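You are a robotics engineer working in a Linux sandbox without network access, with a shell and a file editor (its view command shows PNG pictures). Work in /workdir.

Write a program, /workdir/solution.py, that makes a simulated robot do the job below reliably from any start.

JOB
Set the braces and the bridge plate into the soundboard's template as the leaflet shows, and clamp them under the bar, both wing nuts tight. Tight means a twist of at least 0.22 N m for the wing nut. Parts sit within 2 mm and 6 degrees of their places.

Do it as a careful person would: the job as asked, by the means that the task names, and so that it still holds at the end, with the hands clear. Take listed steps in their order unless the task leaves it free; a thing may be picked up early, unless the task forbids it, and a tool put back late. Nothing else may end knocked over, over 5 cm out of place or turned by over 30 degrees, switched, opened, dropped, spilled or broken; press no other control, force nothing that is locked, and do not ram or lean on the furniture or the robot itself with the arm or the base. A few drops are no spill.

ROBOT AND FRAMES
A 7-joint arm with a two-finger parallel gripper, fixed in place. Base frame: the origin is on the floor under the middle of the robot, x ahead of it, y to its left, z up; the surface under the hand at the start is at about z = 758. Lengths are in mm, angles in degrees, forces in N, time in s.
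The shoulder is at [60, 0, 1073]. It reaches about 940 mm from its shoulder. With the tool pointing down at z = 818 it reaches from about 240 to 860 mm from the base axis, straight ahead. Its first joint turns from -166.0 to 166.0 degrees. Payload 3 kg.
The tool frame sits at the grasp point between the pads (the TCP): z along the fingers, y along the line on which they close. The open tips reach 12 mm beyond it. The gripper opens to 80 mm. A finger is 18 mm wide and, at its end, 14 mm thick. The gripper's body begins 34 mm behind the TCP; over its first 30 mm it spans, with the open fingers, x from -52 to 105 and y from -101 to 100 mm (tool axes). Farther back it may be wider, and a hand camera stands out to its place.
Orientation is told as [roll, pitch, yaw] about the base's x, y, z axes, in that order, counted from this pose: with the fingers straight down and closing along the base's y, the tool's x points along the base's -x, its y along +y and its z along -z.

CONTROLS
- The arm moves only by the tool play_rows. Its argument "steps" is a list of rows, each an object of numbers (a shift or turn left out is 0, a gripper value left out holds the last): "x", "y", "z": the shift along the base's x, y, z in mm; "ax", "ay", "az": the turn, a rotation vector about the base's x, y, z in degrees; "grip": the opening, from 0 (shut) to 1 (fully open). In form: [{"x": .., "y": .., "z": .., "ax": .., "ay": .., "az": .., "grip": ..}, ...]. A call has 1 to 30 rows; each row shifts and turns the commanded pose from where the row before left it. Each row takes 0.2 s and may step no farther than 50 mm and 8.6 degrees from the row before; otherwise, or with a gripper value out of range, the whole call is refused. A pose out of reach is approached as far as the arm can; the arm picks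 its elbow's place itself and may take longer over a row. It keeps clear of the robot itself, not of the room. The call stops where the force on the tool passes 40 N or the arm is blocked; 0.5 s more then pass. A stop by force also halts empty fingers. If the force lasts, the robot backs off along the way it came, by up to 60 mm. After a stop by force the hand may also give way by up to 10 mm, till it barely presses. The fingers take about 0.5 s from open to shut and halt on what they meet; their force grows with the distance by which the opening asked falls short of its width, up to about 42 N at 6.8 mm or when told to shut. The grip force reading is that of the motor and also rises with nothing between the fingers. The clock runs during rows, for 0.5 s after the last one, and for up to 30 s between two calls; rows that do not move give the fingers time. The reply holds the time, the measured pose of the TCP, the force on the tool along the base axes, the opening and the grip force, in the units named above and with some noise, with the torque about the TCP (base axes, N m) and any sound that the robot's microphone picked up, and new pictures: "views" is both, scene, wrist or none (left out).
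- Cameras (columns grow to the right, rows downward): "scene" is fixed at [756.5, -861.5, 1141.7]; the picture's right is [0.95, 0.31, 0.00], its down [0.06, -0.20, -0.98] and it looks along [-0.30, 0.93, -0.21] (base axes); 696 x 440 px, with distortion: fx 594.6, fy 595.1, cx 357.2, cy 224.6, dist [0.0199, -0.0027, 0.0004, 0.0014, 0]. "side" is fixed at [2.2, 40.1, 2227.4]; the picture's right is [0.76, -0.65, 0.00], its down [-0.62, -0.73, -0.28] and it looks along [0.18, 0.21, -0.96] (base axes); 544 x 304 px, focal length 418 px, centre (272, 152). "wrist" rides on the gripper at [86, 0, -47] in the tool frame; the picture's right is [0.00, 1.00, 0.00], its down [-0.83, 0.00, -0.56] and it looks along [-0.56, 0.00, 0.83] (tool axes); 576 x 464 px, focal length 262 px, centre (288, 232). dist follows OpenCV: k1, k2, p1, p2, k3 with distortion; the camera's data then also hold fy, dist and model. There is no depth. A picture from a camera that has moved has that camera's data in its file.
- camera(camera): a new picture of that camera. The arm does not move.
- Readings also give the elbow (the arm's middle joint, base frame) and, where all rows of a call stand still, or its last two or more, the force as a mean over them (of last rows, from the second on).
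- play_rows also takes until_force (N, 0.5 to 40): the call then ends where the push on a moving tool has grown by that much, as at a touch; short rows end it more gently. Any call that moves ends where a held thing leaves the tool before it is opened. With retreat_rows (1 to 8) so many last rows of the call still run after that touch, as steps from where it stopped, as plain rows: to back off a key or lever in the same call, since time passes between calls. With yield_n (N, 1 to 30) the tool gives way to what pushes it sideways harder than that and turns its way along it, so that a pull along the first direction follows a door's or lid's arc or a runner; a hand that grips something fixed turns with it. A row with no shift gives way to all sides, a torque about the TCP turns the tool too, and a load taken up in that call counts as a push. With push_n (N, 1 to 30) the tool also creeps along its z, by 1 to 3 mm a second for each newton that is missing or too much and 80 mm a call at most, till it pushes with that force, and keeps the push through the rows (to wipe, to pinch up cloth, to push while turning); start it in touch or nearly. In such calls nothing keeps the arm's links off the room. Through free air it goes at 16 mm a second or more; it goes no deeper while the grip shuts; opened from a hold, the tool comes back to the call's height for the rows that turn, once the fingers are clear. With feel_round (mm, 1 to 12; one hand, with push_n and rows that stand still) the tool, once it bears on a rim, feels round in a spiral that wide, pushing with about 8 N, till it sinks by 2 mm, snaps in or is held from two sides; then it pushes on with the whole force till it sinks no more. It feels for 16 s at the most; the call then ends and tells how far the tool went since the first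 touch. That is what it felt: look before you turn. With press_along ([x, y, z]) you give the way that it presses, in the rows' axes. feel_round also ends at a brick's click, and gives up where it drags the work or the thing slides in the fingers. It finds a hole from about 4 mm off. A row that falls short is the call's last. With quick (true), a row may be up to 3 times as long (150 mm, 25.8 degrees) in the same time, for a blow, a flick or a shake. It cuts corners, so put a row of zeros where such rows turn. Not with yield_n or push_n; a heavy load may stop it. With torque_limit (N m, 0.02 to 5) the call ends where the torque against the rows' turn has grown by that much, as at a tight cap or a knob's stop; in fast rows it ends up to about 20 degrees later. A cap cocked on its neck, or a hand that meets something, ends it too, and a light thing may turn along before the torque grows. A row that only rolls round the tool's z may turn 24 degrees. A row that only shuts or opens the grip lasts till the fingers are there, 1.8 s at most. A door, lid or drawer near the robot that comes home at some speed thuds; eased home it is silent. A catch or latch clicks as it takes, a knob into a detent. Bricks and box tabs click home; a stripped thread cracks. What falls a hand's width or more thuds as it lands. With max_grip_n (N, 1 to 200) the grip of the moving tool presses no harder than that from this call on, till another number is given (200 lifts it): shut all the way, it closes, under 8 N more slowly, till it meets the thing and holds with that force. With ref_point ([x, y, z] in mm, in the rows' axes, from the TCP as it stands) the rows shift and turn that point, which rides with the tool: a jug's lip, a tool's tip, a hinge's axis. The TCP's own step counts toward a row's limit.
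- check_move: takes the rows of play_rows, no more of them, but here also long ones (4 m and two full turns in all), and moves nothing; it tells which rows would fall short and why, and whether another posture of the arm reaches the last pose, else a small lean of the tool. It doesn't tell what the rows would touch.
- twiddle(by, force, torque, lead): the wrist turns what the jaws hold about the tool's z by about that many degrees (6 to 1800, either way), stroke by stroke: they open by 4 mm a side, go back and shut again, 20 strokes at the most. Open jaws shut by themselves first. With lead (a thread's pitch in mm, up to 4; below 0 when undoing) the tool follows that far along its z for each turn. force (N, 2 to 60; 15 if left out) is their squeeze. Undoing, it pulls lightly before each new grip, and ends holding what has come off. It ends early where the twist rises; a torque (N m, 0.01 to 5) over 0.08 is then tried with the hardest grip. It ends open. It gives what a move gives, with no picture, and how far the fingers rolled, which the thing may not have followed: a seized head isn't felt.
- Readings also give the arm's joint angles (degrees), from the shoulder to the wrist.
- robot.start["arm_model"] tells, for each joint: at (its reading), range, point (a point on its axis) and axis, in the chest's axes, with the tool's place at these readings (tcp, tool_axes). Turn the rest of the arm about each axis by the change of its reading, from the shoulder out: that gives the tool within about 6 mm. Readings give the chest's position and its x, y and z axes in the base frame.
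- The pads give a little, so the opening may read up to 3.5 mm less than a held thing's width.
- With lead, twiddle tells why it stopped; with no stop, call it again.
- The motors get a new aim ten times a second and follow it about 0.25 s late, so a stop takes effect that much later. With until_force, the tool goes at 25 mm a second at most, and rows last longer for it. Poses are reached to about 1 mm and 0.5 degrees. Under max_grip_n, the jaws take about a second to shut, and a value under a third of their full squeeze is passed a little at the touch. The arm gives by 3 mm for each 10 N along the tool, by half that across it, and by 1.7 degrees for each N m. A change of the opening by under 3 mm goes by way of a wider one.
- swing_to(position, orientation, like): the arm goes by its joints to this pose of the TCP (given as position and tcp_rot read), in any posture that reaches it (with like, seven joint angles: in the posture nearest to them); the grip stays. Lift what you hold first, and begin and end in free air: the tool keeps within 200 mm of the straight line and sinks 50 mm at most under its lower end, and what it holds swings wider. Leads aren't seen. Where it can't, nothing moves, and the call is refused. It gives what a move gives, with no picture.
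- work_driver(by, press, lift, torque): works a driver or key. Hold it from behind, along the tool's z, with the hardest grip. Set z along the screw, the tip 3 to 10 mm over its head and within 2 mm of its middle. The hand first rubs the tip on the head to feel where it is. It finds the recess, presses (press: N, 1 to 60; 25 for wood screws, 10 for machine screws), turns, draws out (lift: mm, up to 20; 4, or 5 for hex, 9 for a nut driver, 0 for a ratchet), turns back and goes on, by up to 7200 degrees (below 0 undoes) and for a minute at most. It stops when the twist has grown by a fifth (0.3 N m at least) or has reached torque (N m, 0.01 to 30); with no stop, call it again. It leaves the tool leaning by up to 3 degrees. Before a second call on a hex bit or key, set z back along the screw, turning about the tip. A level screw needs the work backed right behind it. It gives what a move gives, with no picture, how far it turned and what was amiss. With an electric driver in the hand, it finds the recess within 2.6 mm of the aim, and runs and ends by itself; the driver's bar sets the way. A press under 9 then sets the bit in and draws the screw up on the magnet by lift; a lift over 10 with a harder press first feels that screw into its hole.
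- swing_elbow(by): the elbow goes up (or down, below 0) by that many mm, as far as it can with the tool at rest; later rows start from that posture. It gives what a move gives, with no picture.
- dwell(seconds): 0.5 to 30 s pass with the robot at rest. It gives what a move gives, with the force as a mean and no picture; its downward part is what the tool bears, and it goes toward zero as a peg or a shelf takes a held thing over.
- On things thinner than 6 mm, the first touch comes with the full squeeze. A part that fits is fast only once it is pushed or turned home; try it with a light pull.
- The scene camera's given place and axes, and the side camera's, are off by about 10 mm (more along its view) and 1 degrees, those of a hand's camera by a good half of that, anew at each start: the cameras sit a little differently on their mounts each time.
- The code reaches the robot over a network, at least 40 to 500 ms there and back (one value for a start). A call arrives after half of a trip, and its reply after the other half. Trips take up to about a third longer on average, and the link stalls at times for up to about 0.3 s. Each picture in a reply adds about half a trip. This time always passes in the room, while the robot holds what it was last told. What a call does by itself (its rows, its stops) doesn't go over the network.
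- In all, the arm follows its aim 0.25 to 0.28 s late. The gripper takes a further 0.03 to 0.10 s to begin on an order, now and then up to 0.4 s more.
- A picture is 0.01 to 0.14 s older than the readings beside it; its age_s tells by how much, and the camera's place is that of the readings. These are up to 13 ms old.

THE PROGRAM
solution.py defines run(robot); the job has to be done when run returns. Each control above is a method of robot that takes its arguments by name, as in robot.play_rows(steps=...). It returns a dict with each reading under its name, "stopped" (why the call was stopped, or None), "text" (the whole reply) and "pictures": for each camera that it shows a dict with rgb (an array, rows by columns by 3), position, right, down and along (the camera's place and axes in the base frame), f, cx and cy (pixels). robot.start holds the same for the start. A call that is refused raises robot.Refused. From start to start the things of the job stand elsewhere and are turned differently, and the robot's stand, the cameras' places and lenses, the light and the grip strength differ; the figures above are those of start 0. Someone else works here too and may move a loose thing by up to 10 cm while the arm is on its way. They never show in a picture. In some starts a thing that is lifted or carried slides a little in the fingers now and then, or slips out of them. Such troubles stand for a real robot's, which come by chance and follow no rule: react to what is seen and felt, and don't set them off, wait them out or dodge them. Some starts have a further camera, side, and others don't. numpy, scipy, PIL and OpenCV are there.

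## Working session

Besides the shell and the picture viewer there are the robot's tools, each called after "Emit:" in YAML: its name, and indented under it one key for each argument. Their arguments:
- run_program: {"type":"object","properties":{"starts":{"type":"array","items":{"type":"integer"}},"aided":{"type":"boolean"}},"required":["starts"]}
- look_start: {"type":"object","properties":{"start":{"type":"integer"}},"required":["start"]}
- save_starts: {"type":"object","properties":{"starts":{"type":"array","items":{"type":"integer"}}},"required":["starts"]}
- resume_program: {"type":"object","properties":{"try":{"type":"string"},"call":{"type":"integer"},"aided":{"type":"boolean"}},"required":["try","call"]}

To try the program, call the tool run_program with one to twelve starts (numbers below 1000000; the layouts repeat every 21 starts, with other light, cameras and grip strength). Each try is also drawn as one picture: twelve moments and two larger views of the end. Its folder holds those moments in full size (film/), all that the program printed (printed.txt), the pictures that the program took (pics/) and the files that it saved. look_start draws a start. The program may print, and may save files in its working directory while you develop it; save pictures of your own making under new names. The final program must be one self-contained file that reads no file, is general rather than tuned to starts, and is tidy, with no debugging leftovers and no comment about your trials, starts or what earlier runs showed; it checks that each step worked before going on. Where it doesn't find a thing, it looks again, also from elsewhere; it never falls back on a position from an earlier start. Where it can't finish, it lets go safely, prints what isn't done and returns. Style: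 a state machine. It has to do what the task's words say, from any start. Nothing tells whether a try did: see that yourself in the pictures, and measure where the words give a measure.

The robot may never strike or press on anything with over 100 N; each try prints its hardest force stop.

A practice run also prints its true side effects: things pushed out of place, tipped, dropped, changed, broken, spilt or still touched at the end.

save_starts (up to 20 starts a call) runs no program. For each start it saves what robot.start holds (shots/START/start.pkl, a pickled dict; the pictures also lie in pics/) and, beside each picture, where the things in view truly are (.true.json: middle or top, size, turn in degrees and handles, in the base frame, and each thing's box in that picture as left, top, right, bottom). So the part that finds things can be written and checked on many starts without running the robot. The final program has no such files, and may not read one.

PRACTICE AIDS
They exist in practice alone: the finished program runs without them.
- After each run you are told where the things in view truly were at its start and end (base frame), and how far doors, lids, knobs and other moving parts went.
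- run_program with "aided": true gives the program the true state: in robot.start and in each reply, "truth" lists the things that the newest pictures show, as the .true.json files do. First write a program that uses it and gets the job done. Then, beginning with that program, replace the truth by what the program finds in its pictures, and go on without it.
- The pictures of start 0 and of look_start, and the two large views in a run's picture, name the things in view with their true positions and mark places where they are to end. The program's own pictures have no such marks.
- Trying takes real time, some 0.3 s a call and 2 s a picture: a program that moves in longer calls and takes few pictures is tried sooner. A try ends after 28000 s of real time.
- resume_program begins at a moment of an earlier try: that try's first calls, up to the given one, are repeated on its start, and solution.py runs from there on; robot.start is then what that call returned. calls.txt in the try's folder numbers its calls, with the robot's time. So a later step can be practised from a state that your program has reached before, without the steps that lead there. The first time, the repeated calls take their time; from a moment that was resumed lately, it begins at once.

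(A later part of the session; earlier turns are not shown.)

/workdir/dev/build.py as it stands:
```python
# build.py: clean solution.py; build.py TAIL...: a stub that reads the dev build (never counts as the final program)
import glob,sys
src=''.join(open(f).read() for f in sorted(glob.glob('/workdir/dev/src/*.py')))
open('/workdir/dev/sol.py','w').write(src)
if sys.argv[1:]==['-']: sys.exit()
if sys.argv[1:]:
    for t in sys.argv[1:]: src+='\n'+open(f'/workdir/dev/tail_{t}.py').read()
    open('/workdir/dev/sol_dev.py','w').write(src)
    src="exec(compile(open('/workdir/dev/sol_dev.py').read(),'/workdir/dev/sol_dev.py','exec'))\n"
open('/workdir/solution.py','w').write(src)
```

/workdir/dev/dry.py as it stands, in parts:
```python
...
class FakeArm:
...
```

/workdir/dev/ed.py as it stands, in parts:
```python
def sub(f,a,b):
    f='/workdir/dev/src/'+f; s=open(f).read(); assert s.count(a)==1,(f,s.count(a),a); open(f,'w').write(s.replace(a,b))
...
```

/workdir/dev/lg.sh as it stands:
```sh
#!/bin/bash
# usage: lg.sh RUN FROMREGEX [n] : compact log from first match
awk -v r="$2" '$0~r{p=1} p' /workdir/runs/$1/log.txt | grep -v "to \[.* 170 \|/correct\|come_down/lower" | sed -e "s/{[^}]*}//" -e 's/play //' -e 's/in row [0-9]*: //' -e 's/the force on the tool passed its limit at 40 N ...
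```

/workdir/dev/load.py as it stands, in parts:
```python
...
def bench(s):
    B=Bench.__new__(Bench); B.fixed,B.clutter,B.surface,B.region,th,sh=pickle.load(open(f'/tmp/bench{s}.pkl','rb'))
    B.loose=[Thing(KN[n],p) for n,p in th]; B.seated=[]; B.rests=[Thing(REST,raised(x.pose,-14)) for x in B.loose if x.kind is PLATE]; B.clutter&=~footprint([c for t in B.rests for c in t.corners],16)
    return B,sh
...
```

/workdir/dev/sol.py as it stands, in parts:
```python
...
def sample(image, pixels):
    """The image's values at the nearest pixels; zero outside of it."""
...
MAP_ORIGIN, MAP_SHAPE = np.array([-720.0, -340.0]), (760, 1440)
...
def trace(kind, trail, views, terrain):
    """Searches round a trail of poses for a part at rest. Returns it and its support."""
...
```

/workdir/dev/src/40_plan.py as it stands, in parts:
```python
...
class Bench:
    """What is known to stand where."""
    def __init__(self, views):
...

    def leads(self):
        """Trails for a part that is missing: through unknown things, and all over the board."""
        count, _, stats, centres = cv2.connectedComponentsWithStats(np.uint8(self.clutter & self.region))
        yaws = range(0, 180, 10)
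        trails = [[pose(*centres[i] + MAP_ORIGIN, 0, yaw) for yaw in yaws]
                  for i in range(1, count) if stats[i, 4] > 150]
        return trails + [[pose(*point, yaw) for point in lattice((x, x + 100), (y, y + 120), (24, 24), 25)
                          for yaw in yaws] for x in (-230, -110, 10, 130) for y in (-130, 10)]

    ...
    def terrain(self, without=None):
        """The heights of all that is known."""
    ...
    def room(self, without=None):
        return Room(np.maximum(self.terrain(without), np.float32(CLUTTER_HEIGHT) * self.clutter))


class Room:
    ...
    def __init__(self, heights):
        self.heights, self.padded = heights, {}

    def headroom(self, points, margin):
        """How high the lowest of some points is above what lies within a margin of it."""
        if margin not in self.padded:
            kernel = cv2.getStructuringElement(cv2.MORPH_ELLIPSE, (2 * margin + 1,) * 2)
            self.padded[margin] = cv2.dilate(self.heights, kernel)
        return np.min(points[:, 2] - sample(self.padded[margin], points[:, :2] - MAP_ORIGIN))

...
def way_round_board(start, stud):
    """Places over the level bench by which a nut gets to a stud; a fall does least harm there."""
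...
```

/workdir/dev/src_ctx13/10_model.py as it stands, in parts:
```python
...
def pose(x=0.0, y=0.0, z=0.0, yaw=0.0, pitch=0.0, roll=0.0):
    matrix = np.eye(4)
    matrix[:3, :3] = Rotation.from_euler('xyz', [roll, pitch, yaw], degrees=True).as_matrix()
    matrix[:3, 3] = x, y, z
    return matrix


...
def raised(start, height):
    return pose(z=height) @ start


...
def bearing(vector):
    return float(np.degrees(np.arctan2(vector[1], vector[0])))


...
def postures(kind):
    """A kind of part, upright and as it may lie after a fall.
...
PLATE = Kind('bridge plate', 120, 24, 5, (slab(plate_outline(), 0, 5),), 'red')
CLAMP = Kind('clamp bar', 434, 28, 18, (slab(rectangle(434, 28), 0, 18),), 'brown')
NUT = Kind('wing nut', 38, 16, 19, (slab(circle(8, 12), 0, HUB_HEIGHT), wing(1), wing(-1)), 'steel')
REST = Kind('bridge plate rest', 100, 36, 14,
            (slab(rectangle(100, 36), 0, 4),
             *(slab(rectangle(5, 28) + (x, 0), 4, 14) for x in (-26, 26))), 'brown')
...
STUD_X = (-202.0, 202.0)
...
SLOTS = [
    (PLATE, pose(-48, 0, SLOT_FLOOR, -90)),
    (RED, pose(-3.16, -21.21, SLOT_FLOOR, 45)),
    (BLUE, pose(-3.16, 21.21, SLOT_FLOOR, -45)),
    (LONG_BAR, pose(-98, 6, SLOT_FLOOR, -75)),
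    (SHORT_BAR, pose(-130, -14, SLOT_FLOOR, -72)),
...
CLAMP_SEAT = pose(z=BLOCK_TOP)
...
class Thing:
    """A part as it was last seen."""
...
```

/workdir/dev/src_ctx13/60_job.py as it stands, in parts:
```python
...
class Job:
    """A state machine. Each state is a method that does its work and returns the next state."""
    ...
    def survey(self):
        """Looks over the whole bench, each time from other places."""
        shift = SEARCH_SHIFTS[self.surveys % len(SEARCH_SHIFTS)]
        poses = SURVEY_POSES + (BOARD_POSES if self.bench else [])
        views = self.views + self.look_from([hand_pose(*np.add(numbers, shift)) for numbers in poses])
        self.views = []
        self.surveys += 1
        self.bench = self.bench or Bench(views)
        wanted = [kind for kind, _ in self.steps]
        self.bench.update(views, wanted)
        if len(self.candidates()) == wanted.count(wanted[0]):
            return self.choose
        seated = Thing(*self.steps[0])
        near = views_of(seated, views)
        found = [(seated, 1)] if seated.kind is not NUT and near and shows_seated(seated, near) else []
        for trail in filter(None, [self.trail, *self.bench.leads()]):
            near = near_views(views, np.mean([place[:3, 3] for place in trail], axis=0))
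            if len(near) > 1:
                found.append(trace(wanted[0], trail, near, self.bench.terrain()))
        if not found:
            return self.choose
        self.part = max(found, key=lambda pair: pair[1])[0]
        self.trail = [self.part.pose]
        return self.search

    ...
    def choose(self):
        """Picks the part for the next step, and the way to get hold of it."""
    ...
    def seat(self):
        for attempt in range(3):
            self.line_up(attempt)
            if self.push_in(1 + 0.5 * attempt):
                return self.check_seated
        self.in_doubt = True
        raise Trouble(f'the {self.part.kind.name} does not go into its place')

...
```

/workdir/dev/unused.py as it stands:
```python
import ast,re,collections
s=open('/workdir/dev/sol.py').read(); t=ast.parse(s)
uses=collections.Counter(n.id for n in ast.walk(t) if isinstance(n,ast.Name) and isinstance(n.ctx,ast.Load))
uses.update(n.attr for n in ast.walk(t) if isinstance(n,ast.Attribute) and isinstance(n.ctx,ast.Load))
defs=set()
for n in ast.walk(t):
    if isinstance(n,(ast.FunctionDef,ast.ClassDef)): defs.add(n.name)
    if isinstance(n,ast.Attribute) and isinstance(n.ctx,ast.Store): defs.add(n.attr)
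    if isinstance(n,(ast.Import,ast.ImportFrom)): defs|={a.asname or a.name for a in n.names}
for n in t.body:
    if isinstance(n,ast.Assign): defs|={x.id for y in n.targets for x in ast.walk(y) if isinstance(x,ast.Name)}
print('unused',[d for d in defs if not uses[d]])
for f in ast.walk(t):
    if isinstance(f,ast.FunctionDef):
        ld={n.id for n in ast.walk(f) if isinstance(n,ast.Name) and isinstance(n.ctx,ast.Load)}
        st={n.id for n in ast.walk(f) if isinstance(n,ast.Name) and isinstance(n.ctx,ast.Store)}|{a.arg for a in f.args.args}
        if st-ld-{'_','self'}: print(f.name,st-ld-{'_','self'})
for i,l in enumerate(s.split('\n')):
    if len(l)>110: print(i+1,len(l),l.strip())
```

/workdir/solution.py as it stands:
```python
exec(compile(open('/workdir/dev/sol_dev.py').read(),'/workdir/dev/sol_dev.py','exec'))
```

```bash
cd /workdir && python3 - <<'E'
import sys; sys.path.insert(0,'dev')
from ed import *
sub('60_job.py','''                found.append(trace(wanted[0], trail, near, self.bench.terrain()))
        if not found:
''','''                found.append(trace(wanted[0], trail, near, self.bench.terrain()))
        found = [(thing, support) for thing, support in found if not self.bench.has_seated(thing)]
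        if not found:
''')
sub('40_plan.py','''    def leads(self):''','''    def has_seated(self, thing):
        """Whether a thing that is seen is one of those that are already in their seats."""
        return any(thing.kind in postures(other.kind) and norm((thing.pose - other.pose)[:2, 3]) < 12
                   for other in self.seated)

    def leads(self):''')
E
python3 dev/build.py -; grep -n "def postures" -A22 dev/src/10_model.py
cat > dev/nutcov.py <<'E'
# coverage for nuts that have fallen on the bench
from dry import *
rng=np.random.default_rng(int(sys.argv[1])); from collections import Counter; C=Counter()
for i in range(int(sys.argv[2])):
    D=LAY[int(rng.integers(21))]
    B=Bench.__new__(Bench); B.fixed,B.surface,B.region,B.clutter=D['fixed'],D['surface'],D['region'],D['clutter'].copy()
    B.seated=[Thing(k,s) for k,s in [*SLOTS,(CLAMP,CLAMP_SEAT)]]; B.rests=[Thing(REST,raised(p,-14)) for k,p in D['loose'] if k==PLATE.name]
    src=[p for k,p in D['loose'] if k==NUT.name][rng.integers(2)]; side=rng.integers(2)
    way=np.r_[[src[:2,3]],way_round_board(src[:2,3],(STUD_X[side],0))]; L=norm(np.diff(way,axis=0),axis=1); j=rng.choice(len(L),p=L/L.sum())
    xy=way[j]+rng.uniform()*(way[j+1]-way[j])+rng.normal(size=2)*10
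    n=rng.choice([0,1,1,2,3]); t=Thing(postures(NUT)[n],pose(*xy,0,rng.uniform(0,360))); B.loose=[]
    if B.room().headroom(t.underside,1)<-3 or not sample(B.surface,xy[None]-MAP_ORIGIN)[0]: continue
    B.loose=[t]
    job=Job.__new__(Job); sol.Arm=lambda r:FakeArm(D['shoulder']); job.__init__(None); job.bench=B; job.steps=[job.steps[-2+side]]; out=[]; t0=time.time()
    for _ in range(5):
        try: nxt=job.choose()
        except Trouble as e: out.append('FAIL'); break
        if nxt==job.slide_clear: sl=job.slide[0]; out.append('rake' if sl.play else 'pinch' if sl.pinch else 'press'); t.pose=job.slide[2]
        else: out.append('take' if job.grasp.seat[2,3]>10 else 'aside'); break
    C[(int(n),*out)]+=1
    if out[-1]!='take': print(n,xy.round(),round(bearing(t.pose[:3,0])),D['shoulder'].round(),out,round(time.time()-t0),flush=True)
print(sorted(C.items()))
E
cd dev; (timeout 500 python3 nutcov.py 1 120 > /tmp/n1.txt 2>&1 &) ; timeout 500 python3 nutcov.py 2 120; sleep 20; cat /tmp/n1.txt
```

```text
180:def postures(kind):
181-    """A kind of part, upright and as it may lie after a fall.
182-
183-    A tall brace lies on its side (its foot toward -y) or on its back, a nut on both wings or on one.
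184-    """
185-    if kind is NUT:
186-        return [kind, toppled_nut(123, 0), toppled_nut(90, 20), toppled_nut(90, -20)]
187-    if kind.colour != 'spruce' or kind.width > kind.height:
188-        return [kind]
189-    name, length, width, height = kind.name, kind.length, kind.width, kind.height
190-    on_side = slab(brace_profile(length, height) - (0, height / 2), 0, width)
191-    on_back = upright((0, height) - brace_profile(length, height), width)
192-    return [kind, Kind(name, length, height, width, (on_side,), toppled_from=kind),
193-            Kind(name, length, width, height, (on_back,), toppled_from=kind)]
194-
195-
196-def plate_outline(margin=0.0):
197-    long, short = 60 + margin * 2.41, 36 + margin * 0.41
198-    return np.array([(-long, -12 - margin), (long, -12 - margin),
199-                     (short, 12 + margin), (-short, 12 + margin)])
200-
201-
202-def wing(side):
1 [-247. -157.] 68 [ 113. -583.  333.] ['aside'] 5
1 [262. -84.] -119 [ 120. -516.  333.] ['aside'] 5
1 [294.   2.] -139 [ -38. -483.  332.] ['aside'] 5
1 [ -92. -172.] 36 [  12. -533.  333.] ['press', 'aside'] 11
1 [ 300. -167.] 161 [  12. -533.  333.] ['aside'] 6
1 [310.   4.] 164 [  28. -532.  333.] ['aside'] 5
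1 [-104. -178.] -63 [ 162. -633.  332.] ['aside'] 5
2 [279.  -1.] 141 [ 113. -583.  333.] ['aside'] 1
1 [ 298. -200.] 102 [ 121. -464.  333.] ['aside'] 4
1 [269.  27.] 55 [ 120. -516.  333.] ['aside'] 6
1 [ 395. -175.] 54 [  61. -532.  333.] ['aside'] 6
1 [ -71. -201.] 57 [ 120. -516.  333.] ['aside'] 5
1 [ -20. -193.] 65 [  70. -566.  333.] ['aside'] 5
1 [ 157. -188.] 109 [ 163. -482.  333.] ['aside'] 5
1 [318. 119.] 39 [  70. -566.  333.] ['aside'] 6
1 [-264. -168.] 47 [ 112. -533.  333.] ['aside'] 6
1 [-246. -167.] -6 [ 113. -583.  333.] ['rake', 'aside'] 11
1 [278.  24.] 134 [  12. -632.  333.] ['press', 'aside'] 12
1 [-228. -195.] -153 [ 163. -482.  333.] ['aside'] 5
1 [-110. -190.] -63 [  12. -533.  333.] ['aside'] 6
1 [297.  22.] 175 [  62. -582.  333.] ['aside'] 4
1 [264.  -5.] 52 [  12. -533.  333.] ['aside'] 4
1 [374.  11.] 115 [  12. -533.  333.] ['aside'] 5
1 [-182. -178.] -56 [  12. -533.  333.] ['aside'] 4
1 [ -96. -173.] -77 [  12. -632.  333.] ['aside'] 5
1 [ 226. -175.] 163 [  13. -533.  333.] ['aside'] 4
1 [ 262. -173.] 72 [  65. -583.  333.] ['aside'] 5
[((0, 'take'), 25), ((1, 'aside'), 23), ((1, 'press', 'aside'), 2), ((1, 'press', 'take'), 1), ((1, 'rake', 'aside'), 1), ((1, 'take'), 10), ((2, 'aside'), 1), ((2, 'rake', 'take'), 2), ((2, 'take'), 15), ((3, 'press', 'take'), 1), ((3, 'rake', 'take'), 2), ((3, 'take'), 27)]
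1 [ 344. -115.] -90 [ 171. -564.  333.] ['aside'] 5
1 [-284.   -9.] 100 [  12. -533.  333.] ['aside'] 5
1 [288. 101.] 53 [ 113. -583.  333.] ['aside'] 5
1 [-290.  -44.] 132 [  61. -532.  333.] ['aside'] 5
1 [ 229. -180.] 106 [  70. -566.  333.] ['aside'] 5
1 [-147. -187.] 67 [ 120. -516.  333.] ['aside'] 5
1 [   9. -176.] 52 [  12. -632.  333.] ['aside'] 5
1 [248.  40.] -167 [ 114. -632.  333.] ['aside'] 4
1 [-264. -170.] -162 [ 162. -633.  332.] ['aside'] 5
1 [ 295. -115.] -126 [  70. -566.  333.] ['aside'] 6
1 [ 336. -128.] 179 [ 121. -464.  333.] ['aside'] 4
1 [  98. -173.] 73 [ -38. -483.  332.] ['aside'] 5
1 [-256. -150.] 33 [  62. -582.  333.] ['aside'] 5
1 [333.  40.] 104 [  28. -532.  333.] ['aside'] 7
1 [-277.  -11.] -75 [  70. -566.  333.] ['rake', 'aside'] 11
1 [-271.  -33.] 170 [ 113. -583.  333.] ['aside'] 5
1 [427. 149.] 32 [ 112. -533.  333.] ['aside'] 5
1 [250.  95.] 74 [  62. -582.  333.] ['press', 'aside'] 10
3 [289.  28.] 138 [  62. -582.  333.] ['rake', 'aside'] 2
1 [ -24. -190.] -52 [ 112. -533.  333.] ['aside'] 5
1 [270. -34.] -97 [ 112. -533.  333.] ['aside'] 4
1 [-259. -179.] 82 [  12. -533.  333.] ['aside'] 5
1 [-262. -178.] -31 [ 113. -583.  333.] ['aside'] 4
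1 [251.  17.] 19 [  12. -632.  333.] ['aside'] 5
1 [437. -24.] 77 [  65. -583.  333.] ['aside'] 5
1 [425.  53.] 103 [  12. -582.  333.] ['aside'] 4
[((0, 'take'), 19), ((1, 'aside'), 23), ((1, 'press', 'aside'), 1), ((1, 'press', 'take'), 2), ((1, 'rake', 'aside'), 1), ((1, 'take'), 13), ((2, 'press', 'take'), 1), ((2, 'rake', 'take'), 2), ((2, 'take'), 17), ((3, 'rake', 'aside'), 1), ((3, 'rake', 'take'), 3), ((3, 'take'), 26)]
```

```bash
cd /workdir; python3 dev/build.py log && python3 dev/unused.py
```

```text
unused ['__init__']
```

Emit:
run_program:
  starts: [301,303,304,308,309,312,313,314]

```text
start 301: the program ran to its end; ended at 1095 s after 575 calls; force stops 0; side effects: none; picture: runs/062_start301/film.png
truly, at the start (base frame, mm): red-marked cross brace middle [293.0, 635.0, 748.0], turned -121.0 degrees; blue-marked cross brace middle [276.0, 766.0, 748.0], turned 64.0 degrees; wide shoulder brace middle [89.0, 657.0, 748.0], turned -51.0 degrees; long tone bar middle [189.0, 836.0, 748.0], turned 23.0 degrees; short tone bar middle [435.0, 207.0, 748.0], turned 138.0 degrees; finger brace middle [780.0, 38.0, 746.0], turned 125.0 degrees; finger brace middle [648.0, 17.0, 746.0], turned -135.0 degrees; finger brace middle [715.0, 206.0, 746.0], turned 7.0 degrees; finger brace middle [621.0, 92.0, 746.0], turned 74.0 degrees; flat neck graft middle [739.0, 135.0, 744.0], turned 42.0 degrees; bridge plate middle [775.0, 283.0, 756.0], turned 52.0 degrees; clamp bar middle [382.0, 325.0, 749.0], turned -45.0 degrees; wing nut middle [823.0, 309.0, 750.0], turned -35.0 degrees; wing nut middle [672.0, 275.0, 750.0], turned 68.0 degrees
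truly, at the end (base frame, mm): red-marked cross brace middle [481.0, 444.0, 768.0], turned 0.0 degrees; blue-marked cross brace middle [512.0, 474.0, 768.0], turned -90.0 degrees; wide shoulder brace middle [588.0, 368.0, 768.0], turned -135.0 degrees; long tone bar middle [434.0, 529.0, 768.0], turned 60.0 degrees; short tone bar middle [397.0, 537.0, 768.0], turned 63.0 degrees; finger brace middle [543.0, 544.0, 767.0], turned -180.0 degrees; finger brace middle [451.0, 412.0, 767.0], turned -90.0 degrees; finger brace middle [411.0, 413.0, 767.0], turned 90.0 degrees; finger brace middle [542.0, 503.0, 767.0], turned -180.0 degrees; flat neck graft middle [607.0, 349.0, 765.0], turned 45.0 degrees; bridge plate middle [465.0, 490.0, 763.0], turned -45.0 degrees; clamp bar middle [499.0, 455.0, 785.0], turned -45.0 degrees; wing nut middle [641.0, 313.0, 804.0], turned -96.0 degrees; wing nut middle [356.0, 599.0, 804.0], turned 131.0 degrees; leaflet middle [721.0, 652.0, 873.0], turned -53.0 degrees
carry: the part has left the hand
The clamp bar is not found.

start 303: the program ran to its end; ended at 1034 s after 544 calls; force stops 0; side effects: none; picture: runs/062_start303/film.png
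truly, at the start (base frame, mm): red-marked cross brace middle [183.0, 468.0, 748.0], turned -130.0 degrees; blue-marked cross brace middle [145.0, 488.0, 748.0], turned 47.0 degrees; wide shoulder brace middle [167.0, 582.0, 748.0], turned 46.0 degrees; long tone bar middle [36.0, 514.0, 748.0], turned 38.0 degrees; short tone bar middle [621.0, 82.0, 748.0], turned 54.0 degrees; finger brace middle [525.0, 62.0, 746.0], turned -178.0 degrees; finger brace middle [708.0, 324.0, 746.0], turned 6.0 degrees; finger brace middle [625.0, 175.0, 746.0], turned 26.0 degrees; finger brace middle [579.0, -84.0, 746.0], turned 137.0 degrees; flat neck graft middle [732.0, 14.0, 744.0], turned -131.0 degrees; bridge plate middle [752.0, 161.0, 756.0], turned 55.0 degrees; clamp bar middle [325.0, 158.0, 749.0], turned -42.0 degrees; wing nut middle [784.0, -49.0, 750.0], turned 158.0 degrees; wing nut middle [621.0, -132.0, 750.0], turned -61.0 degrees
truly, at the end (base frame, mm): red-marked cross brace middle [411.0, 302.0, 768.0], turned 0.0 degrees; blue-marked cross brace middle [441.0, 331.0, 768.0], turned -90.0 degrees; wide shoulder brace middle [517.0, 226.0, 768.0], turned -135.0 degrees; long tone bar middle [363.0, 389.0, 768.0], turned 60.0 degrees; short tone bar middle [326.0, 396.0, 768.0], turned 63.0 degrees; finger brace middle [471.0, 361.0, 767.0], turned -180.0 degrees; finger brace middle [341.0, 271.0, 767.0], turned -90.0 degrees; finger brace middle [380.0, 271.0, 767.0], turned 90.0 degrees; finger brace middle [472.0, 402.0, 767.0], turned 180.0 degrees; flat neck graft middle [536.0, 207.0, 765.0], turned -135.0 degrees; bridge plate middle [394.0, 349.0, 763.0], turned -45.0 degrees; clamp bar middle [429.0, 315.0, 785.0], turned -45.0 degrees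; wing nut middle [571.0, 172.0, 804.0], turned -64.0 degrees; wing nut middle [285.0, 457.0, 804.0], turned -56.0 degrees

start 304: the program ran to its end; ended at 1072 s after 545 calls; force stops 0; side effects: none; picture: runs/062_start304/film.png
truly, at the start (base frame, mm): red-marked cross brace middle [219.0, 539.0, 748.0], turned 42.0 degrees; blue-marked cross brace middle [115.0, 646.0, 748.0], turned 42.0 degrees; wide shoulder brace middle [217.0, 650.0, 748.0], turned 68.0 degrees; long tone bar middle [63.0, 720.0, 748.0], turned 176.0 degrees; short tone bar middle [853.0, 304.0, 748.0], turned 159.0 degrees; finger brace middle [530.0, 113.0, 746.0], turned -26.0 degrees; finger brace middle [818.0, 250.0, 746.0], turned 124.0 degrees; finger brace middle [631.0, 69.0, 746.0], turned 46.0 degrees; finger brace middle [683.0, 134.0, 746.0], turned 2.0 degrees; flat neck graft middle [729.0, -34.0, 744.0], turned 158.0 degrees; bridge plate middle [692.0, 208.0, 756.0], turned 52.0 degrees; clamp bar middle [319.0, 235.0, 749.0], turned -44.0 degrees; wing nut middle [570.0, 63.0, 750.0], turned -43.0 degrees; wing nut middle [619.0, 167.0, 750.0], turned 41.0 degrees
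truly, at the end (base frame, mm): red-marked cross brace middle [411.0, 373.0, 768.0], turned 0.0 degrees; blue-marked cross brace middle [441.0, 403.0, 768.0], turned -90.0 degrees; wide shoulder brace middle [517.0, 296.0, 768.0], turned 45.0 degrees; long tone bar middle [363.0, 459.0, 768.0], turned 60.0 degrees; short tone bar middle [326.0, 467.0, 768.0], turned 63.0 degrees; finger brace middle [471.0, 472.0, 767.0], turned 0.0 degrees; finger brace middle [380.0, 341.0, 767.0], turned 90.0 degrees; finger brace middle [472.0, 432.0, 767.0], turned 0.0 degrees; finger brace middle [340.0, 341.0, 767.0], turned 90.0 degrees; flat neck graft middle [536.0, 277.0, 765.0], turned -135.0 degrees; bridge plate middle [393.0, 419.0, 763.0], turned -45.0 degrees; clamp bar middle [428.0, 386.0, 785.0], turned -45.0 degrees; wing nut middle [285.0, 528.0, 804.0], turned 149.0 degrees; wing nut middle [571.0, 243.0, 804.0], turned 101.0 degrees; leaflet middle [626.0, 572.0, 873.0], turned -44.0 degrees

start 308: the program ran to its end; ended at 997 s after 556 calls; force stops 0; side effects: none; picture: runs/062_start308/film.png
truly, at the start (base frame, mm): red-marked cross brace middle [219.0, 713.0, 748.0], turned 48.0 degrees; blue-marked cross brace middle [195.0, 733.0, 748.0], turned 46.0 degrees; wide shoulder brace middle [46.0, 768.0, 748.0], turned 14.0 degrees; long tone bar middle [270.0, 714.0, 748.0], turned 42.0 degrees; short tone bar middle [472.0, 200.0, 748.0], turned -53.0 degrees; finger brace middle [557.0, 283.0, 746.0], turned -150.0 degrees; finger brace middle [678.0, 108.0, 746.0], turned 130.0 degrees; finger brace middle [804.0, 255.0, 746.0], turned 112.0 degrees; finger brace middle [597.0, 284.0, 746.0], turned 43.0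 degrees; flat neck graft middle [766.0, 386.0, 744.0], turned 112.0 degrees; bridge plate middle [693.0, 298.0, 756.0], turned 17.0 degrees; clamp bar middle [250.0, 429.0, 749.0], turned -47.0 degrees; wing nut middle [645.0, 387.0, 750.0], turned 14.0 degrees; wing nut middle [763.0, 170.0, 750.0], turned 91.0 degrees
truly, at the end (base frame, mm): red-marked cross brace middle [411.0, 514.0, 768.0], turned 0.0 degrees; blue-marked cross brace middle [441.0, 544.0, 768.0], turned -90.0 degrees; wide shoulder brace middle [516.0, 438.0, 768.0], turned -135.0 degrees; long tone bar middle [363.0, 601.0, 768.0], turned 60.0 degrees; short tone bar middle [326.0, 608.0, 768.0], turned -117.0 degrees; finger brace middle [472.0, 574.0, 767.0], turned 180.0 degrees; finger brace middle [471.0, 614.0, 767.0], turned 180.0 degrees; finger brace middle [381.0, 484.0, 767.0], turned 90.0 degrees; finger brace middle [341.0, 483.0, 767.0], turned 90.0 degrees; flat neck graft middle [536.0, 418.0, 765.0], turned 45.0 degrees; bridge plate middle [394.0, 562.0, 763.0], turned -45.0 degrees; clamp bar middle [428.0, 526.0, 785.0], turned -45.0 degrees; wing nut middle [571.0, 384.0, 804.0], turned -24.0 degrees; wing nut middle [285.0, 670.0, 804.0], turned 11.0 degrees

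start 309: the program ran to its end; ended at 965 s after 535 calls; force stops 0; side effects: none; picture: runs/062_start309/film.png
truly, at the start (base frame, mm): red-marked cross brace middle [176.0, 727.0, 748.0], turned -117.0 degrees; blue-marked cross brace middle [-88.0, 776.0, 748.0], turned -129.0 degrees; wide shoulder brace middle [-23.0, 624.0, 748.0], turned 147.0 degrees; long tone bar middle [81.0, 833.0, 748.0], turned -156.0 degrees; short tone bar middle [504.0, 221.0, 748.0], turned 152.0 degrees; finger brace middle [525.0, 87.0, 746.0], turned 103.0 degrees; finger brace middle [603.0, 405.0, 746.0], turned 140.0 degrees; finger brace middle [352.0, 169.0, 746.0], turned 61.0 degrees; finger brace middle [551.0, 134.0, 746.0], turned -65.0 degrees; flat neck graft middle [440.0, 128.0, 744.0], turned -47.0 degrees; bridge plate middle [601.0, 291.0, 756.0], turned 61.0 degrees; clamp bar middle [219.0, 221.0, 749.0], turned 134.0 degrees; wing nut middle [646.0, 184.0, 750.0], turned -142.0 degrees; wing nut middle [638.0, 66.0, 750.0], turned 103.0 degrees; bridge plate rest middle [601.0, 291.0, 747.0], turned -29.0 degrees; leaflet middle [498.0, 654.0, 873.0], turned -43.0 degrees
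truly, at the end (base frame, mm): red-marked cross brace middle [269.0, 444.0, 768.0], turned 0.0 degrees; blue-marked cross brace middle [299.0, 474.0, 768.0], turned -90.0 degrees; wide shoulder brace middle [375.0, 367.0, 768.0], turned 45.0 degrees; long tone bar middle [221.0, 530.0, 768.0], turned 60.0 degrees; short tone bar middle [185.0, 538.0, 768.0], turned -117.0 degrees; finger brace middle [199.0, 412.0, 767.0], turned 90.0 degrees; finger brace middle [239.0, 412.0, 767.0], turned 90.0 degrees; finger brace middle [330.0, 503.0, 767.0], turned -180.0 degrees; finger brace middle [330.0, 543.0, 767.0], turned 0.0 degrees; flat neck graft middle [395.0, 347.0, 765.0], turned -135.0 degrees; bridge plate middle [253.0, 491.0, 763.0], turned -45.0 degrees; clamp bar middle [287.0, 455.0, 785.0], turned 135.0 degrees; wing nut middle [429.0, 313.0, 804.0], turned -54.0 degrees; wing nut middle [144.0, 599.0, 804.0], turned 174.0 degrees; leaflet middle [498.0, 654.0, 873.0], turned -43.0 degrees

start 312: the program ran to its end; ended at 1147 s after 606 calls; force stops 0; side effects: none; picture: runs/062_start312/film.png
truly, at the start (base frame, mm): red-marked cross brace middle [574.0, 378.0, 748.0], turned 4.0 degrees; blue-marked cross brace middle [561.0, 432.0, 748.0], turned 5.0 degrees; wide shoulder brace middle [553.0, 521.0, 748.0], turned -148.0 degrees; long tone bar middle [544.0, 622.0, 748.0], turned -179.0 degrees; short tone bar middle [494.0, -198.0, 748.0], turned 8.0 degrees; finger brace middle [383.0, -162.0, 746.0], turned -90.0 degrees; finger brace middle [405.0, -238.0, 746.0], turned 160.0 degrees; finger brace middle [388.0, -58.0, 746.0], turned 83.0 degrees; finger brace middle [591.0, -233.0, 746.0], turned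 85.0 degrees; flat neck graft middle [561.0, -333.0, 744.0], turned 165.0 degrees; bridge plate middle [675.0, -214.0, 756.0], turned 9.0 degrees; clamp bar middle [391.0, 263.0, 749.0], turned 90.0 degrees; wing nut middle [796.0, -113.0, 750.0], turned 60.0 degrees; wing nut middle [376.0, 12.0, 750.0], turned -2.0 degrees
truly, at the end (base frame, mm): red-marked cross brace middle [554.0, 123.0, 768.0], turned -45.0 degrees; blue-marked cross brace middle [597.0, 124.0, 768.0], turned -135.0 degrees; wide shoulder brace middle [575.0, -6.0, 768.0], turned -180.0 degrees; long tone bar middle [581.0, 217.0, 768.0], turned 15.0 degrees; short tone bar middle [561.0, 250.0, 768.0], turned 18.0 degrees; finger brace middle [668.0, 150.0, 767.0], turned -45.0 degrees; finger brace middle [511.0, 123.0, 767.0], turned -135.0 degrees; finger brace middle [482.0, 151.0, 767.0], turned 45.0 degrees; finger brace middle [639.0, 122.0, 767.0], turned 135.0 degrees; flat neck graft middle [575.0, -33.0, 765.0], turned -180.0 degrees; bridge plate middle [576.0, 168.0, 763.0], turned -90.0 degrees; clamp bar middle [574.0, 119.0, 785.0], turned 90.0 degrees; wing nut middle [575.0, -82.0, 804.0], turned 68.0 degrees; wing nut middle [575.0, 322.0, 804.0], turned 127.0 degrees; leaflet middle [876.0, 158.0, 873.0], turned -89.0 degrees
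slide_clear: the long tone bar is not where it was
carry: the part has left the hand

start 313: the program ran to its end; ended at 1146 s after 618 calls; force stops 0; side effects: none; picture: runs/062_start313/film.png
truly, at the start (base frame, mm): red-marked cross brace middle [239.0, 629.0, 748.0], turned -135.0 degrees; blue-marked cross brace middle [274.0, 707.0, 748.0], turned 42.0 degrees; wide shoulder brace middle [147.0, 789.0, 748.0], turned 12.0 degrees; long tone bar middle [68.0, 657.0, 748.0], turned -47.0 degrees; short tone bar middle [600.0, 181.0, 748.0], turned 34.0 degrees; finger brace middle [596.0, 105.0, 746.0], turned -18.0 degrees; finger brace middle [645.0, 83.0, 746.0], turned -97.0 degrees; finger brace middle [855.0, 284.0, 746.0], turned -57.0 degrees; finger brace middle [653.0, -57.0, 746.0], turned 2.0 degrees; flat neck graft middle [711.0, 8.0, 744.0], turned -68.0 degrees; bridge plate middle [713.0, 229.0, 756.0], turned 51.0 degrees; clamp bar middle [260.0, 345.0, 749.0], turned -51.0 degrees; wing nut middle [818.0, 150.0, 750.0], turned -109.0 degrees; wing nut middle [497.0, 138.0, 750.0], turned 179.0 degrees
truly, at the end (base frame, mm): red-marked cross brace middle [446.0, 408.0, 768.0], turned 0.0 degrees; blue-marked cross brace middle [476.0, 438.0, 768.0], turned -90.0 degrees; wide shoulder brace middle [552.0, 331.0, 768.0], turned -135.0 degrees; long tone bar middle [398.0, 495.0, 768.0], turned -120.0 degrees; short tone bar middle [361.0, 503.0, 768.0], turned 63.0 degrees; finger brace middle [506.0, 468.0, 767.0], turned 0.0 degrees; finger brace middle [507.0, 508.0, 767.0], turned 1.0 degrees; finger brace middle [415.0, 377.0, 767.0], turned -90.0 degrees; finger brace middle [376.0,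 377.0, 767.0], turned 90.0 degrees; flat neck graft middle [572.0, 313.0, 765.0], turned -135.0 degrees; bridge plate middle [429.0, 455.0, 763.0], turned -45.0 degrees; clamp bar middle [463.0, 422.0, 785.0], turned -45.0 degrees; wing nut middle [606.0, 278.0, 804.0], turned -55.0 degrees; wing nut middle [320.0, 564.0, 804.0], turned -41.0 degrees
take: the wing nut is not where it was

start 314: the program ran to its end; ended at 1107 s after 561 calls; force stops 0; side effects: none; picture: runs/062_start314/film.png
truly, at the start (base frame, mm): red-marked cross brace middle [-8.0, 817.0, 748.0], turned 52.0 degrees; blue-marked cross brace middle [188.0, 750.0, 748.0], turned 46.0 degrees; wide shoulder brace middle [43.0, 737.0, 748.0], turned -118.0 degrees; long tone bar middle [166.0, 690.0, 748.0], turned -133.0 degrees; short tone bar middle [692.0, 428.0, 748.0], turned 152.0 degrees; finger brace middle [569.0, 281.0, 746.0], turned -165.0 degrees; finger brace middle [752.0, 324.0, 746.0], turned -152.0 degrees; finger brace middle [616.0, 279.0, 746.0], turned -144.0 degrees; finger brace middle [746.0, 245.0, 746.0], turned -5.0 degrees; flat neck graft middle [637.0, 195.0, 744.0], turned -31.0 degrees; bridge plate middle [641.0, 349.0, 756.0], turned 51.0 degrees; clamp bar middle [274.0, 398.0, 749.0], turned 141.0 degrees; wing nut middle [501.0, 319.0, 750.0], turned 23.0 degrees; wing nut middle [514.0, 205.0, 750.0], turned -129.0 degrees; bridge plate rest middle [641.0, 349.0, 747.0], turned -39.0 degrees; tone knob middle [697.0, 46.0, 749.0], turned -45.0 degrees
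truly, at the end (base frame, mm): red-marked cross brace middle [375.0, 550.0, 768.0], turned 0.0 degrees; blue-marked cross brace middle [405.0, 580.0, 768.0], turned -90.0 degrees; wide shoulder brace middle [482.0, 472.0, 768.0], turned 45.0 degrees; long tone bar middle [327.0, 636.0, 768.0], turned 60.0 degrees; short tone bar middle [291.0, 644.0, 768.0], turned -117.0 degrees; finger brace middle [436.0, 609.0, 767.0], turned 180.0 degrees; finger brace middle [345.0, 518.0, 767.0], turned -90.0 degrees; finger brace middle [305.0, 518.0, 767.0], turned -89.0 degrees; finger brace middle [436.0, 649.0, 767.0], turned 0.0 degrees; flat neck graft middle [501.0, 453.0, 765.0], turned 45.0 degrees; bridge plate middle [359.0, 596.0, 763.0], turned -45.0 degrees; clamp bar middle [393.0, 562.0, 785.0], turned 135.0 degrees; wing nut middle [535.0, 419.0, 804.0], turned 136.0 degrees; wing nut middle [250.0, 705.0, 804.0], turned 1.0 degrees; leaflet middle [643.0, 687.0, 873.0], turned -47.0 degrees
```

```bash
cd /workdir; grep -n "TROUBLE\|EXC" runs/062_start301/log.txt | cut -c1-200; grep -m1 "loose" runs/062_start301/log.txt | cut -c1-600;  dev/lg.sh 062_start301 "choose clamp" 32 220
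```

```text
79:   EXC carry/travel the part has left the hand at [-226.07   95.81   42.83] gap 0.0 t 261.4 stopped in row 16: the held thing left the tool; the commanded pose is now the measured one
80:  TROUBLE the part has left the hand
   loose [('wing n', 251, -5, 0, 113), ('wing n', 334, 126, 0, 9), ('flat n', 397, -56, 0, 87), ('finger', 495, -96, 0, -10), ('short ', 131, -221, 0, 3), ('finger', 344, -170, 0, -61), ('finger', 330, -23, 0, 52), ('long t', -487, 49, 0, 68), ('finger', 416, -204, 0, 90), ('red-ma', -272, -20, 0, -76), ('bridge', 317, 73, 14, 7), ('blue-m', -377, 61, 0, 109), ('wide s', -432, -148, 0, -6)] cpu 13
choose clamp bar t 656.8 pic 58
survey clamp bar t 656.8 pic 58
 loose [('wing n', 251, -5, 0, 113), ('wing n', 334, 126, 0, 11), ('clamp ', 11, -175, 0, 0)] cpu 6
choose clamp bar t 699.0 pic 69
inspect clamp bar t 699.0 pic 69
 fit inspect/shows_seated/fit_in_seat bridge plate [ 0.04 0.76 -0.01 -0.62 -0.27 0.17] 0.94 pics [69, 70, 71, 72]
 fit inspect/shows_seated/fit_in_seat red-marked c [ 0.15 0.07 -0.17 0.54 0.04 -0.05] 0.89 pics [69, 70, 71, 72]
 fit inspect/shows_seated/fit_in_seat blue-marked [-0.11 0.73 -0.43 1.03 0.08 0. ] 0.91 pics [69, 70, 71, 72]
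 fit inspect/shows_seated/fit_in_seat long tone ba [ 0.3 0.59 -0.22 -0.32 0.09 -0.05] 0.94 pics [69, 70, 71, 72]
 fit inspect/shows_seated/fit_in_seat short tone b [ 0.74 0.62 -0.26 -0.04 0.14 0.06] 0.93 pics [69, 70, 71, 72]
 fit inspect/shows_seated/fit_in_seat finger brace [ 0.29 0.24 -0.41 0.99 1.86 0.71] 0.73 pics [69, 70, 71, 72]
 fit inspect/shows_seated/fit_in_seat finger brace [-0.54 -0.6 -0.28 1.3 0.15 0.56] 0.57 pics [69, 70, 71, 72]
 fit inspect/shows_seated/fit_in_seat finger brace [-0.29 -0.26 -0.38 0.08 0.19 0.07] 0.93 pics [69, 70, 71, 72]
 fit inspect/shows_seated/fit_in_seat finger brace [ 0.19 -0.13 -0.44 0.32 0.15 0.12] 0.94 pics [69, 70, 71, 72]
 fit inspect/shows_seated/fit_in_seat flat neck gr [ 0.24 0.21 -0.65 -0.21 0.06 -0.01] 0.95 pics [69, 70, 71, 72]
 fit inspect/shows_seated/fit_in_seat wide shoulde [ 0.39 0.06 -0.63 -0.58 0.06 -0.13] 0.96 pics [69, 70, 71, 72]
choose clamp bar t 715.3 pic 73
 part [ 10.9 -175.49 0. ] 0 grasp (array([-10. , 0. , 17.7]), 180, array([0., 0.]), 34, (9.0)) slide False cpu 0
take clamp bar t 715.3 pic 73
 fit take/hover clamp bar [-0. -0.04 0. 0. 0. -0.08] 0.66 pics [73]
 take/grip [ 0.06 0.33 -0.81 -0.18 -0.19 -0.12] F [-0.01 -0.02 0.04] gap 28.0
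carry clamp bar t 728.7 pic 74
seat clamp bar t 732.5 pic 74
 seat/push_in/lower TOUCH [ 1.51 -0.35 0.3 0.11 0.21 -0.06] F [-0.07 -0.5 -0.5 ] gap 28.0
check_seated clamp bar t 742.0 pic 74
 fit check_seated/shows_seated/fit_in_seat clamp bar [-0.16 0.04 -0.4 -0.39 0.05 -0.09] 0.64 pics [74, 75]
choose clamp bar t 751.9 pic 76
choose wing nut t 751.9 pic 76
 part [250.73 -4.87 0. ] 113 grasp (array([-1.5 , -0.8 , 15.33]), 28, array([ 3.76, -7.06]), 22, (12.0)) slide False cpu 0
take wing nut t 751.9 pic 76
 fit take/hover wing nut [ 0.13 -0.1 0. 0. 0. -0.22] 0.68 pics [76]
 take/grip [-0.41 0.24 0.22 -0.14 0.05 -0.04] F [-0.14 0.04 0.02] gap 14.4
```

```bash
cd /workdir && cat solution.py | head -3 && ls runs | tail -3 && cat dev/src/30_fit.py
```

```text
exec(compile(open('/workdir/dev/sol_dev.py').read(),'/workdir/dev/sol_dev.py','exec'))
062_start312
062_start313
062_start314
# ---------------------------------------------------------------------------- fitting parts

def outline(thing, eye):
    """Points on a thing's silhouette and on the rim of its upper faces, in its own frame.

    Each comes with its tangent, an inward vector and whether it lies on that rim.
    """
    eye = apply(inv(thing.pose), eye)
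    samples = []
    for solid in thing.kind.solids:
        facing = np.array([(eye - face[0]) @ n > 0 for face, n in zip(solid.faces, solid.normals)])
        upper = facing & (solid.normals @ thing.pose[2, :3] > 0.7) & (not thing.kind.tilt)
        for first, second, left, right in solid.edges:
            rim = upper[left] != upper[right]
            if rim or facing[left] != facing[right]:
                a, b = solid.corners[[first, second]]
                count = int(max(np.sqrt(norm(b - a)), norm(b - a) / 12))
                face = left if (upper if rim else facing)[left] else right
                inward = solid.faces[face].mean(0) - (a + b) / 2
                samples += [(a + (b - a) * (k + 1) / (count + 1), (b - a) / norm(b - a), inward, rim)
                            for k in range(count)]
    return [np.array(column) for column in zip(*samples)]


def four_sides(kind, points, tangents):
    """Masks that sort the points of an outline into the two ends and the two flanks."""
    end = np.abs(points[:, 0]) > (6 if kind.colour == 'steel' else kind.length / 2 - 1)
    if kind is PLATE:
        end |= np.abs(tangents[:, 1]) > 0.5
    return [end & (points[:, 0] > 0), end & (points[:, 0] < 0),
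            ~end & (points[:, 1] > 0), ~end & (points[:, 1] <= 0)]


Match = namedtuple('Match', 'points tangents rim normals pixels strength')


def match_outline(thing, view, reach):
    """Looks for a thing's outline in a view."""
    points, tangents, inward, rim = outline(thing, view.eye)
    turn = thing.pose[:3, :3].T
    places = apply(thing.pose, points)
    pixels, normals = image_normals(view, places, tangents @ turn, inward @ turn)
    in_slot = np.all(np.abs(places - (0, 0, SLOT_FLOOR)) < (170, 120, 2.5), axis=1)
    seen = sample(view.open_area, pixels) & ~in_slot
    if len(thing.kind.solids) > 1:
        seen &= rim | ~sample(view.silhouette(thing.corners), pixels - 2 * normals)
    return Match(points[seen], tangents[seen], rim[seen], normals[seen],
                 *find_edges(view, pixels[seen], normals[seen], reach))


def fit(thing, views, slack, reaches=(3, 2, 1.5)):
    """Moves a thing onto its edges in some views, and tells how well they bear it out (0 to 1).

    The slack is the likely error of its shift and turn, along its own axes.
    """
    def misfit(x):
        place = thing.pose @ motion(x * slack)
        return np.concatenate([
            np.sum((view.project(apply(place, match.points)) - match.pixels) * match.normals, axis=1)
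            for view, match in zip(views, matches)])

    x = np.zeros(6)
    for reach in reaches:
        moved = Thing(thing.kind, thing.pose @ motion(x * slack))
        matches = [match_outline(moved, view, reach) for view in views]
        points, tangents, rim, _, _, strength = map(np.concatenate, zip(*matches))
        weight = (strength > 4) * np.where(rim, 1, 0.5)
        if np.count_nonzero(weight) < 6:
            return thing, 0.0
        x = least_squares(lambda x: np.r_[misfit(x) * weight, 0.3 * x], x,
                          loss='cauchy', f_scale=0.5, max_nfev=12).x
    borne = (weight > 0) & (np.abs(misfit(x)) < 0.9)
    shares = [max((borne[group].sum() + 0.5) / (group.sum() + 1)
                  for group in (side, side & rim, side & ~rim) if group.sum() >= side.sum() / 3)
              for side in four_sides(thing.kind, points, tangents)]
    return Thing(thing.kind, thing.pose @ motion(x * slack)), float(np.prod(shares) ** 0.5)


def near_views(views, point):
    """The views that show a point best."""
    on_board = point[2] >= BOARD_TOP
    showing = [view for view in views
               if view.shows(point[None], view.open_area & (on_board | ~view.fixture))[0]]
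    return sorted(showing, key=lambda view: norm((view.eye - point) * (1.5, 1.5, 1)))[:3]


def views_of(thing, views):
    """The views that show a thing's two ends best."""
    ends = apply(thing.pose, [(side * 0.4 * thing.kind.length, 0, 0) for side in (-1, 1)])
    return list(dict.fromkeys(view for end in ends for view in near_views(views, end)))


def tint_at(views, points):
    """The median tint of some points."""
    values = [sample(view.tint, view.project(points))[view.shows(points)] for view in views]
    values = np.concatenate([np.zeros((0, 2)), *values])
    return np.median(values, axis=0) if len(values) else np.full(2, np.nan)


def core(thing):
    """Points well inside a thing, solid by solid."""
    return [np.concatenate([corners.mean(0) + share * (corners - corners.mean(0))
                            for share in (0.3, 0.6)]) for corners in thing.corners]


def filling(thing, views):
    """The share of a thing's emptiest solid that is seen to cover the bench."""
    shares = []
    for points in core(thing):
        seen = sum(view.shows(points).sum() for view in views)
        covered = sum(view.shows(points, view.open_area & ~view.bare).sum() for view in views)
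        shares.append(covered / max(seen, 1))
    return min(shares)


def has_colour(thing, views):
    red, blue = tint_at(views, core(thing)[0])
    ranges = {'spruce': (-0.05, 0.42, -0.32, 0.3), 'brown': (0.22, 0.62, -0.3, 0.05),
              'red': (0.42, 1.5, -0.3, 0.2)}[thing.kind.colour]
    return ranges[0] < red < ranges[1] and ranges[2] < blue < ranges[3]


def has_mark(thing, views):
    """Whether a cross brace shows its mark at the right end."""
    red, blue = tint_at(views, core(thing)[1])
    return red > 0.5 if thing.kind.mark == 'red' else blue > 0.25


# ---------------------------------------------------------------------------- the bench

MAP_ORIGIN, MAP_SHAPE = np.array([-720.0, -340.0]), (760, 1440)
ON_FLAT = (4, 4, 0, 0, 0, 4)
WING_YAWS = range(0, 180, 6)


def on_map(view, image, z):
    """Lays an image onto the map, whose cells are 1 mm wide, at a height."""
    homography = view.lens @ (inv(view.camera) @ pose(*MAP_ORIGIN, z))[:3, [0, 1, 3]]
    blend = cv2.INTER_NEAREST if image.dtype == np.uint8 else cv2.INTER_LINEAR
    return cv2.warpPerspective(image, homography, MAP_SHAPE[::-1], flags=cv2.WARP_INVERSE_MAP | blend)


def carve(views, z):
    """Maps of where the views show room, and where matter, at a height."""
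    free, filled = np.zeros((2, *MAP_SHAPE), bool)
    for view in views:
        labels = np.where(view.bare, 1, 2 * ~view.fixture) * view.open_area
        cells = on_map(view, labels.astype(np.uint8), z)
        free |= cells == 1
        filled |= cells == 2
    return free, filled & ~free


def footprint(point_sets, grow=0):
    """The map of the convex hulls of some sets of points."""
    mask = np.zeros(MAP_SHAPE, np.uint8)
    for points in point_sets:
        hull = cv2.convexHull(np.round((points[:, :2] - MAP_ORIGIN) * 8).astype(np.int32))
        cv2.fillConvexPoly(mask, hull, 1, shift=3)
    return grown(mask, grow)


def find_leaflet(free):
    """The leaflet stands behind the board, where a straight edge of its width hides the bench."""
    border = np.array([(x, 0) for x in np.linspace(-200, 200, 21)] +
                      [(x, y) for x in (-210, 210) for y in (8, 16, 24, 32)], float)
    inward = np.where(border[:, 1:] == 0, (0, 1), -np.sign(border) * (1, 0))
    room = cv2.GaussianBlur(free.astype(np.float32), (0, 0), 2)
    places = lattice((-200, 200), (140, 330), (0, 0), 2)[:, None, :2] - MAP_ORIGIN
    best = []
    for yaw in range(-25, 26):
        turn = pose(yaw=yaw)[:2, :2].T
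        inner, outer = (sample(room, places + (border + side * inward) @ turn) for side in (3, -3))
        score = np.mean(outer - inner, axis=1)
        best.append((score.max(), yaw, *(places[score.argmax(), 0] + MAP_ORIGIN)))
    score, yaw, x, y = max(best)
    if score < 0.3:
        raise Trouble('the leaflet is not seen')
    return pose(x, y, 0, yaw)


def blob_directions(blob):
    """The directions of a blob's long straight borders."""
    contour = max(cv2.findContours(blob, cv2.RETR_EXTERNAL, cv2.CHAIN_APPROX_NONE)[0], key=len)
    box = cv2.boxPoints(cv2.minAreaRect(contour))
    corners = cv2.approxPolyDP(contour, 2.5, True)[:, 0]
    sides = sorted(np.roll(corners, -1, 0) - corners, key=norm, reverse=True)
    directions = [bearing(max(box[1] - box[0], box[2] - box[1], key=norm))]
    for side in sides:
        if norm(side) > 25 and all(abs(wrap(2 * (bearing(side) - d))) > 8 for d in directions):
            directions.append(bearing(side))
    return directions[:4]


def guesses(kind, blob, free, origin):
    """Poses in which a kind of part would fill a blob of the map."""
    merit = np.float32(np.where(blob, 1, -2.0 * free))
    centre = np.array(blob.shape[::-1]) / 2
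    length, width = (REST.length, PLATE.width) if kind is PLATE else (kind.length, kind.width)
    places = []
    for yaw in blob_directions(blob):
        turn = cv2.getRotationMatrix2D(tuple(centre), yaw, 1)
        level = cv2.warpAffine(merit, turn, blob.shape[::-1])
        means = cv2.blur(cv2.GaussianBlur(level, (0, 0), 2.5), (length | 1, width | 1),
                         borderType=cv2.BORDER_CONSTANT)
        _, best, _, peak = cv2.minMaxLoc(means)
        if best > 0.0:
            x, y = origin + cv2.invertAffineTransform(turn) @ (*peak, 1)
            flips = (0, 180) if kind.mark or kind is PLATE else (0,)
            heights = (REST.height, 0) if kind is PLATE else (0,)
            places += [pose(x, y, z, yaw + flip) for flip in flips for z in heights]
    return places


def find_nuts(views, region):
    """A wing nut's flanks mirror the bench, so it is found by the bright ring round its hole."""
    ring = np.zeros((13, 13), np.uint8)
    ring[tuple(np.round(circle(6, 6) + 6).astype(int).T)] = 1
    total, weight = np.zeros((2, *MAP_SHAPE), np.float32)
    rows, columns = np.ogrid[:MAP_SHAPE[0], :MAP_SHAPE[1]]
    for view in views:
        x, y = view.eye[:2] - MAP_ORIGIN
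        steep = (view.eye[2] ** 2 / (view.eye[2] ** 2 + (columns - x) ** 2 + (rows - y) ** 2)) ** 2
        light = cv2.blur(on_map(view, view.log_rgb[..., 0], HUB_HEIGHT), (2, 2))
        seen = on_map(view, grown(view.open_area, -8).astype(np.uint8), HUB_HEIGHT) * steep
        total += seen * np.clip(cv2.erode(light, ring) - light, 0, 0.6)
        weight += seen
    merit = cv2.GaussianBlur(total / (weight + 0.2), (0, 0), 1) * grown(region, -7)
    peaks = np.argwhere((merit > 0.06) & (merit == cv2.dilate(merit, np.ones((15, 15)))))
    found = []
    for row, column in sorted(peaks, key=lambda peak: -merit[tuple(peak)])[:25]:
        place = pose(*(MAP_ORIGIN + (column, row)))
        near = near_views(views, raised(place, HUB_HEIGHT)[:3, 3])
        if near:
            nut = Thing(NUT, place @ pose(yaw=WING_YAWS[wing_contrasts(place, near).argmax()]))
            found.append(fit(nut, near, (2, 2, 0, 0, 0, 4), (2, 1.5)))
    return [(nut, min(1.5 * support, 1)) for nut, support in found if support > 0.35]


def wing_contrasts(place, views):
    """How much the upper edges of both wings stand out from what lies beside them, for each yaw."""
    edge = np.array([(11, 0, 15), (13, 0, 18), (15, 0, 20), (16.5, 0, 20), (18, 0, 19.5)])
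    contrasts = []
    for yaw, side in product(WING_YAWS, (0, 180)):
        points = [apply(place @ pose(yaw=yaw + side), edge + (0, y, 0)) for y in (0, -4, 4)]
        values = [[sample(view.log_rgb[..., 0], view.project(line)) for line in points] for view in views]
        on, left, right = np.moveaxis(values, 1, 0)
        contrasts.append(np.mean(np.clip(np.abs(on - (left + right) / 2), 0, 0.5)))
    return np.sqrt(np.reshape(contrasts, (-1, 2)).prod(1))


def find_things(views, wanted, region):
    """Finds parts of the wanted kinds (a list, with repeats) within a region of the map."""
    free, filled = carve(views, 3)
    filled = cv2.morphologyEx((filled & region).astype(np.uint8), cv2.MORPH_OPEN, np.ones((2, 2)))
    count, labels, stats, _ = cv2.connectedComponentsWithStats(grown(filled, 1).astype(np.uint8))
    found = find_nuts(views, region) if NUT in wanted else []
    for i in range(1, count):
        left, top, width, height, area = stats[i]
        size = int(np.hypot(width, height)) + 24
        corner = np.array([left + (width - size) // 2, top + (height - size) // 2])
        shift = np.c_[np.eye(2), -corner]
        blob, room = (cv2.warpAffine(mask.astype(np.uint8), shift, (size, size))
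                      for mask in (labels == i, free))
        for kind in dict.fromkeys(wanted):
            if kind is NUT or area < 0.15 * kind.length * kind.width or size < 0.8 * kind.length:
                continue
            things = [Thing(kind, place) for place in guesses(kind, blob, room, MAP_ORIGIN + corner)]
            for thing in things:
                near = views_of(thing, views)
                if near and filling(thing, near) > 0.5 and (not kind.mark or has_mark(thing, near)):
                    seen, support = fit(thing, near, ON_FLAT)
                    found.append((seen, support * (1 if has_colour(seen, near) else 0.5)))
    ranked = []
    for thing, support in found:
        cells = footprint(thing.corners, 3)
        blob_area = stats[np.setdiff1d(labels[cells], 0), 4].sum()
        ranked.append((support * np.clip(1.5 * cells.sum() / (blob_area + 1), 0.5, 1), thing))
    things, taken = [], np.zeros(MAP_SHAPE, bool)
    for score, thing in sorted(ranked, key=lambda pair: -pair[0]):
        cells = footprint(thing.corners)
        needed = wanted.count(thing.kind) > sum(other.kind is thing.kind for other in things)
        if score > 0.3 and needed and taken[cells].mean() < 0.2:
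            things.append(thing)
            taken |= cells
    return things
```

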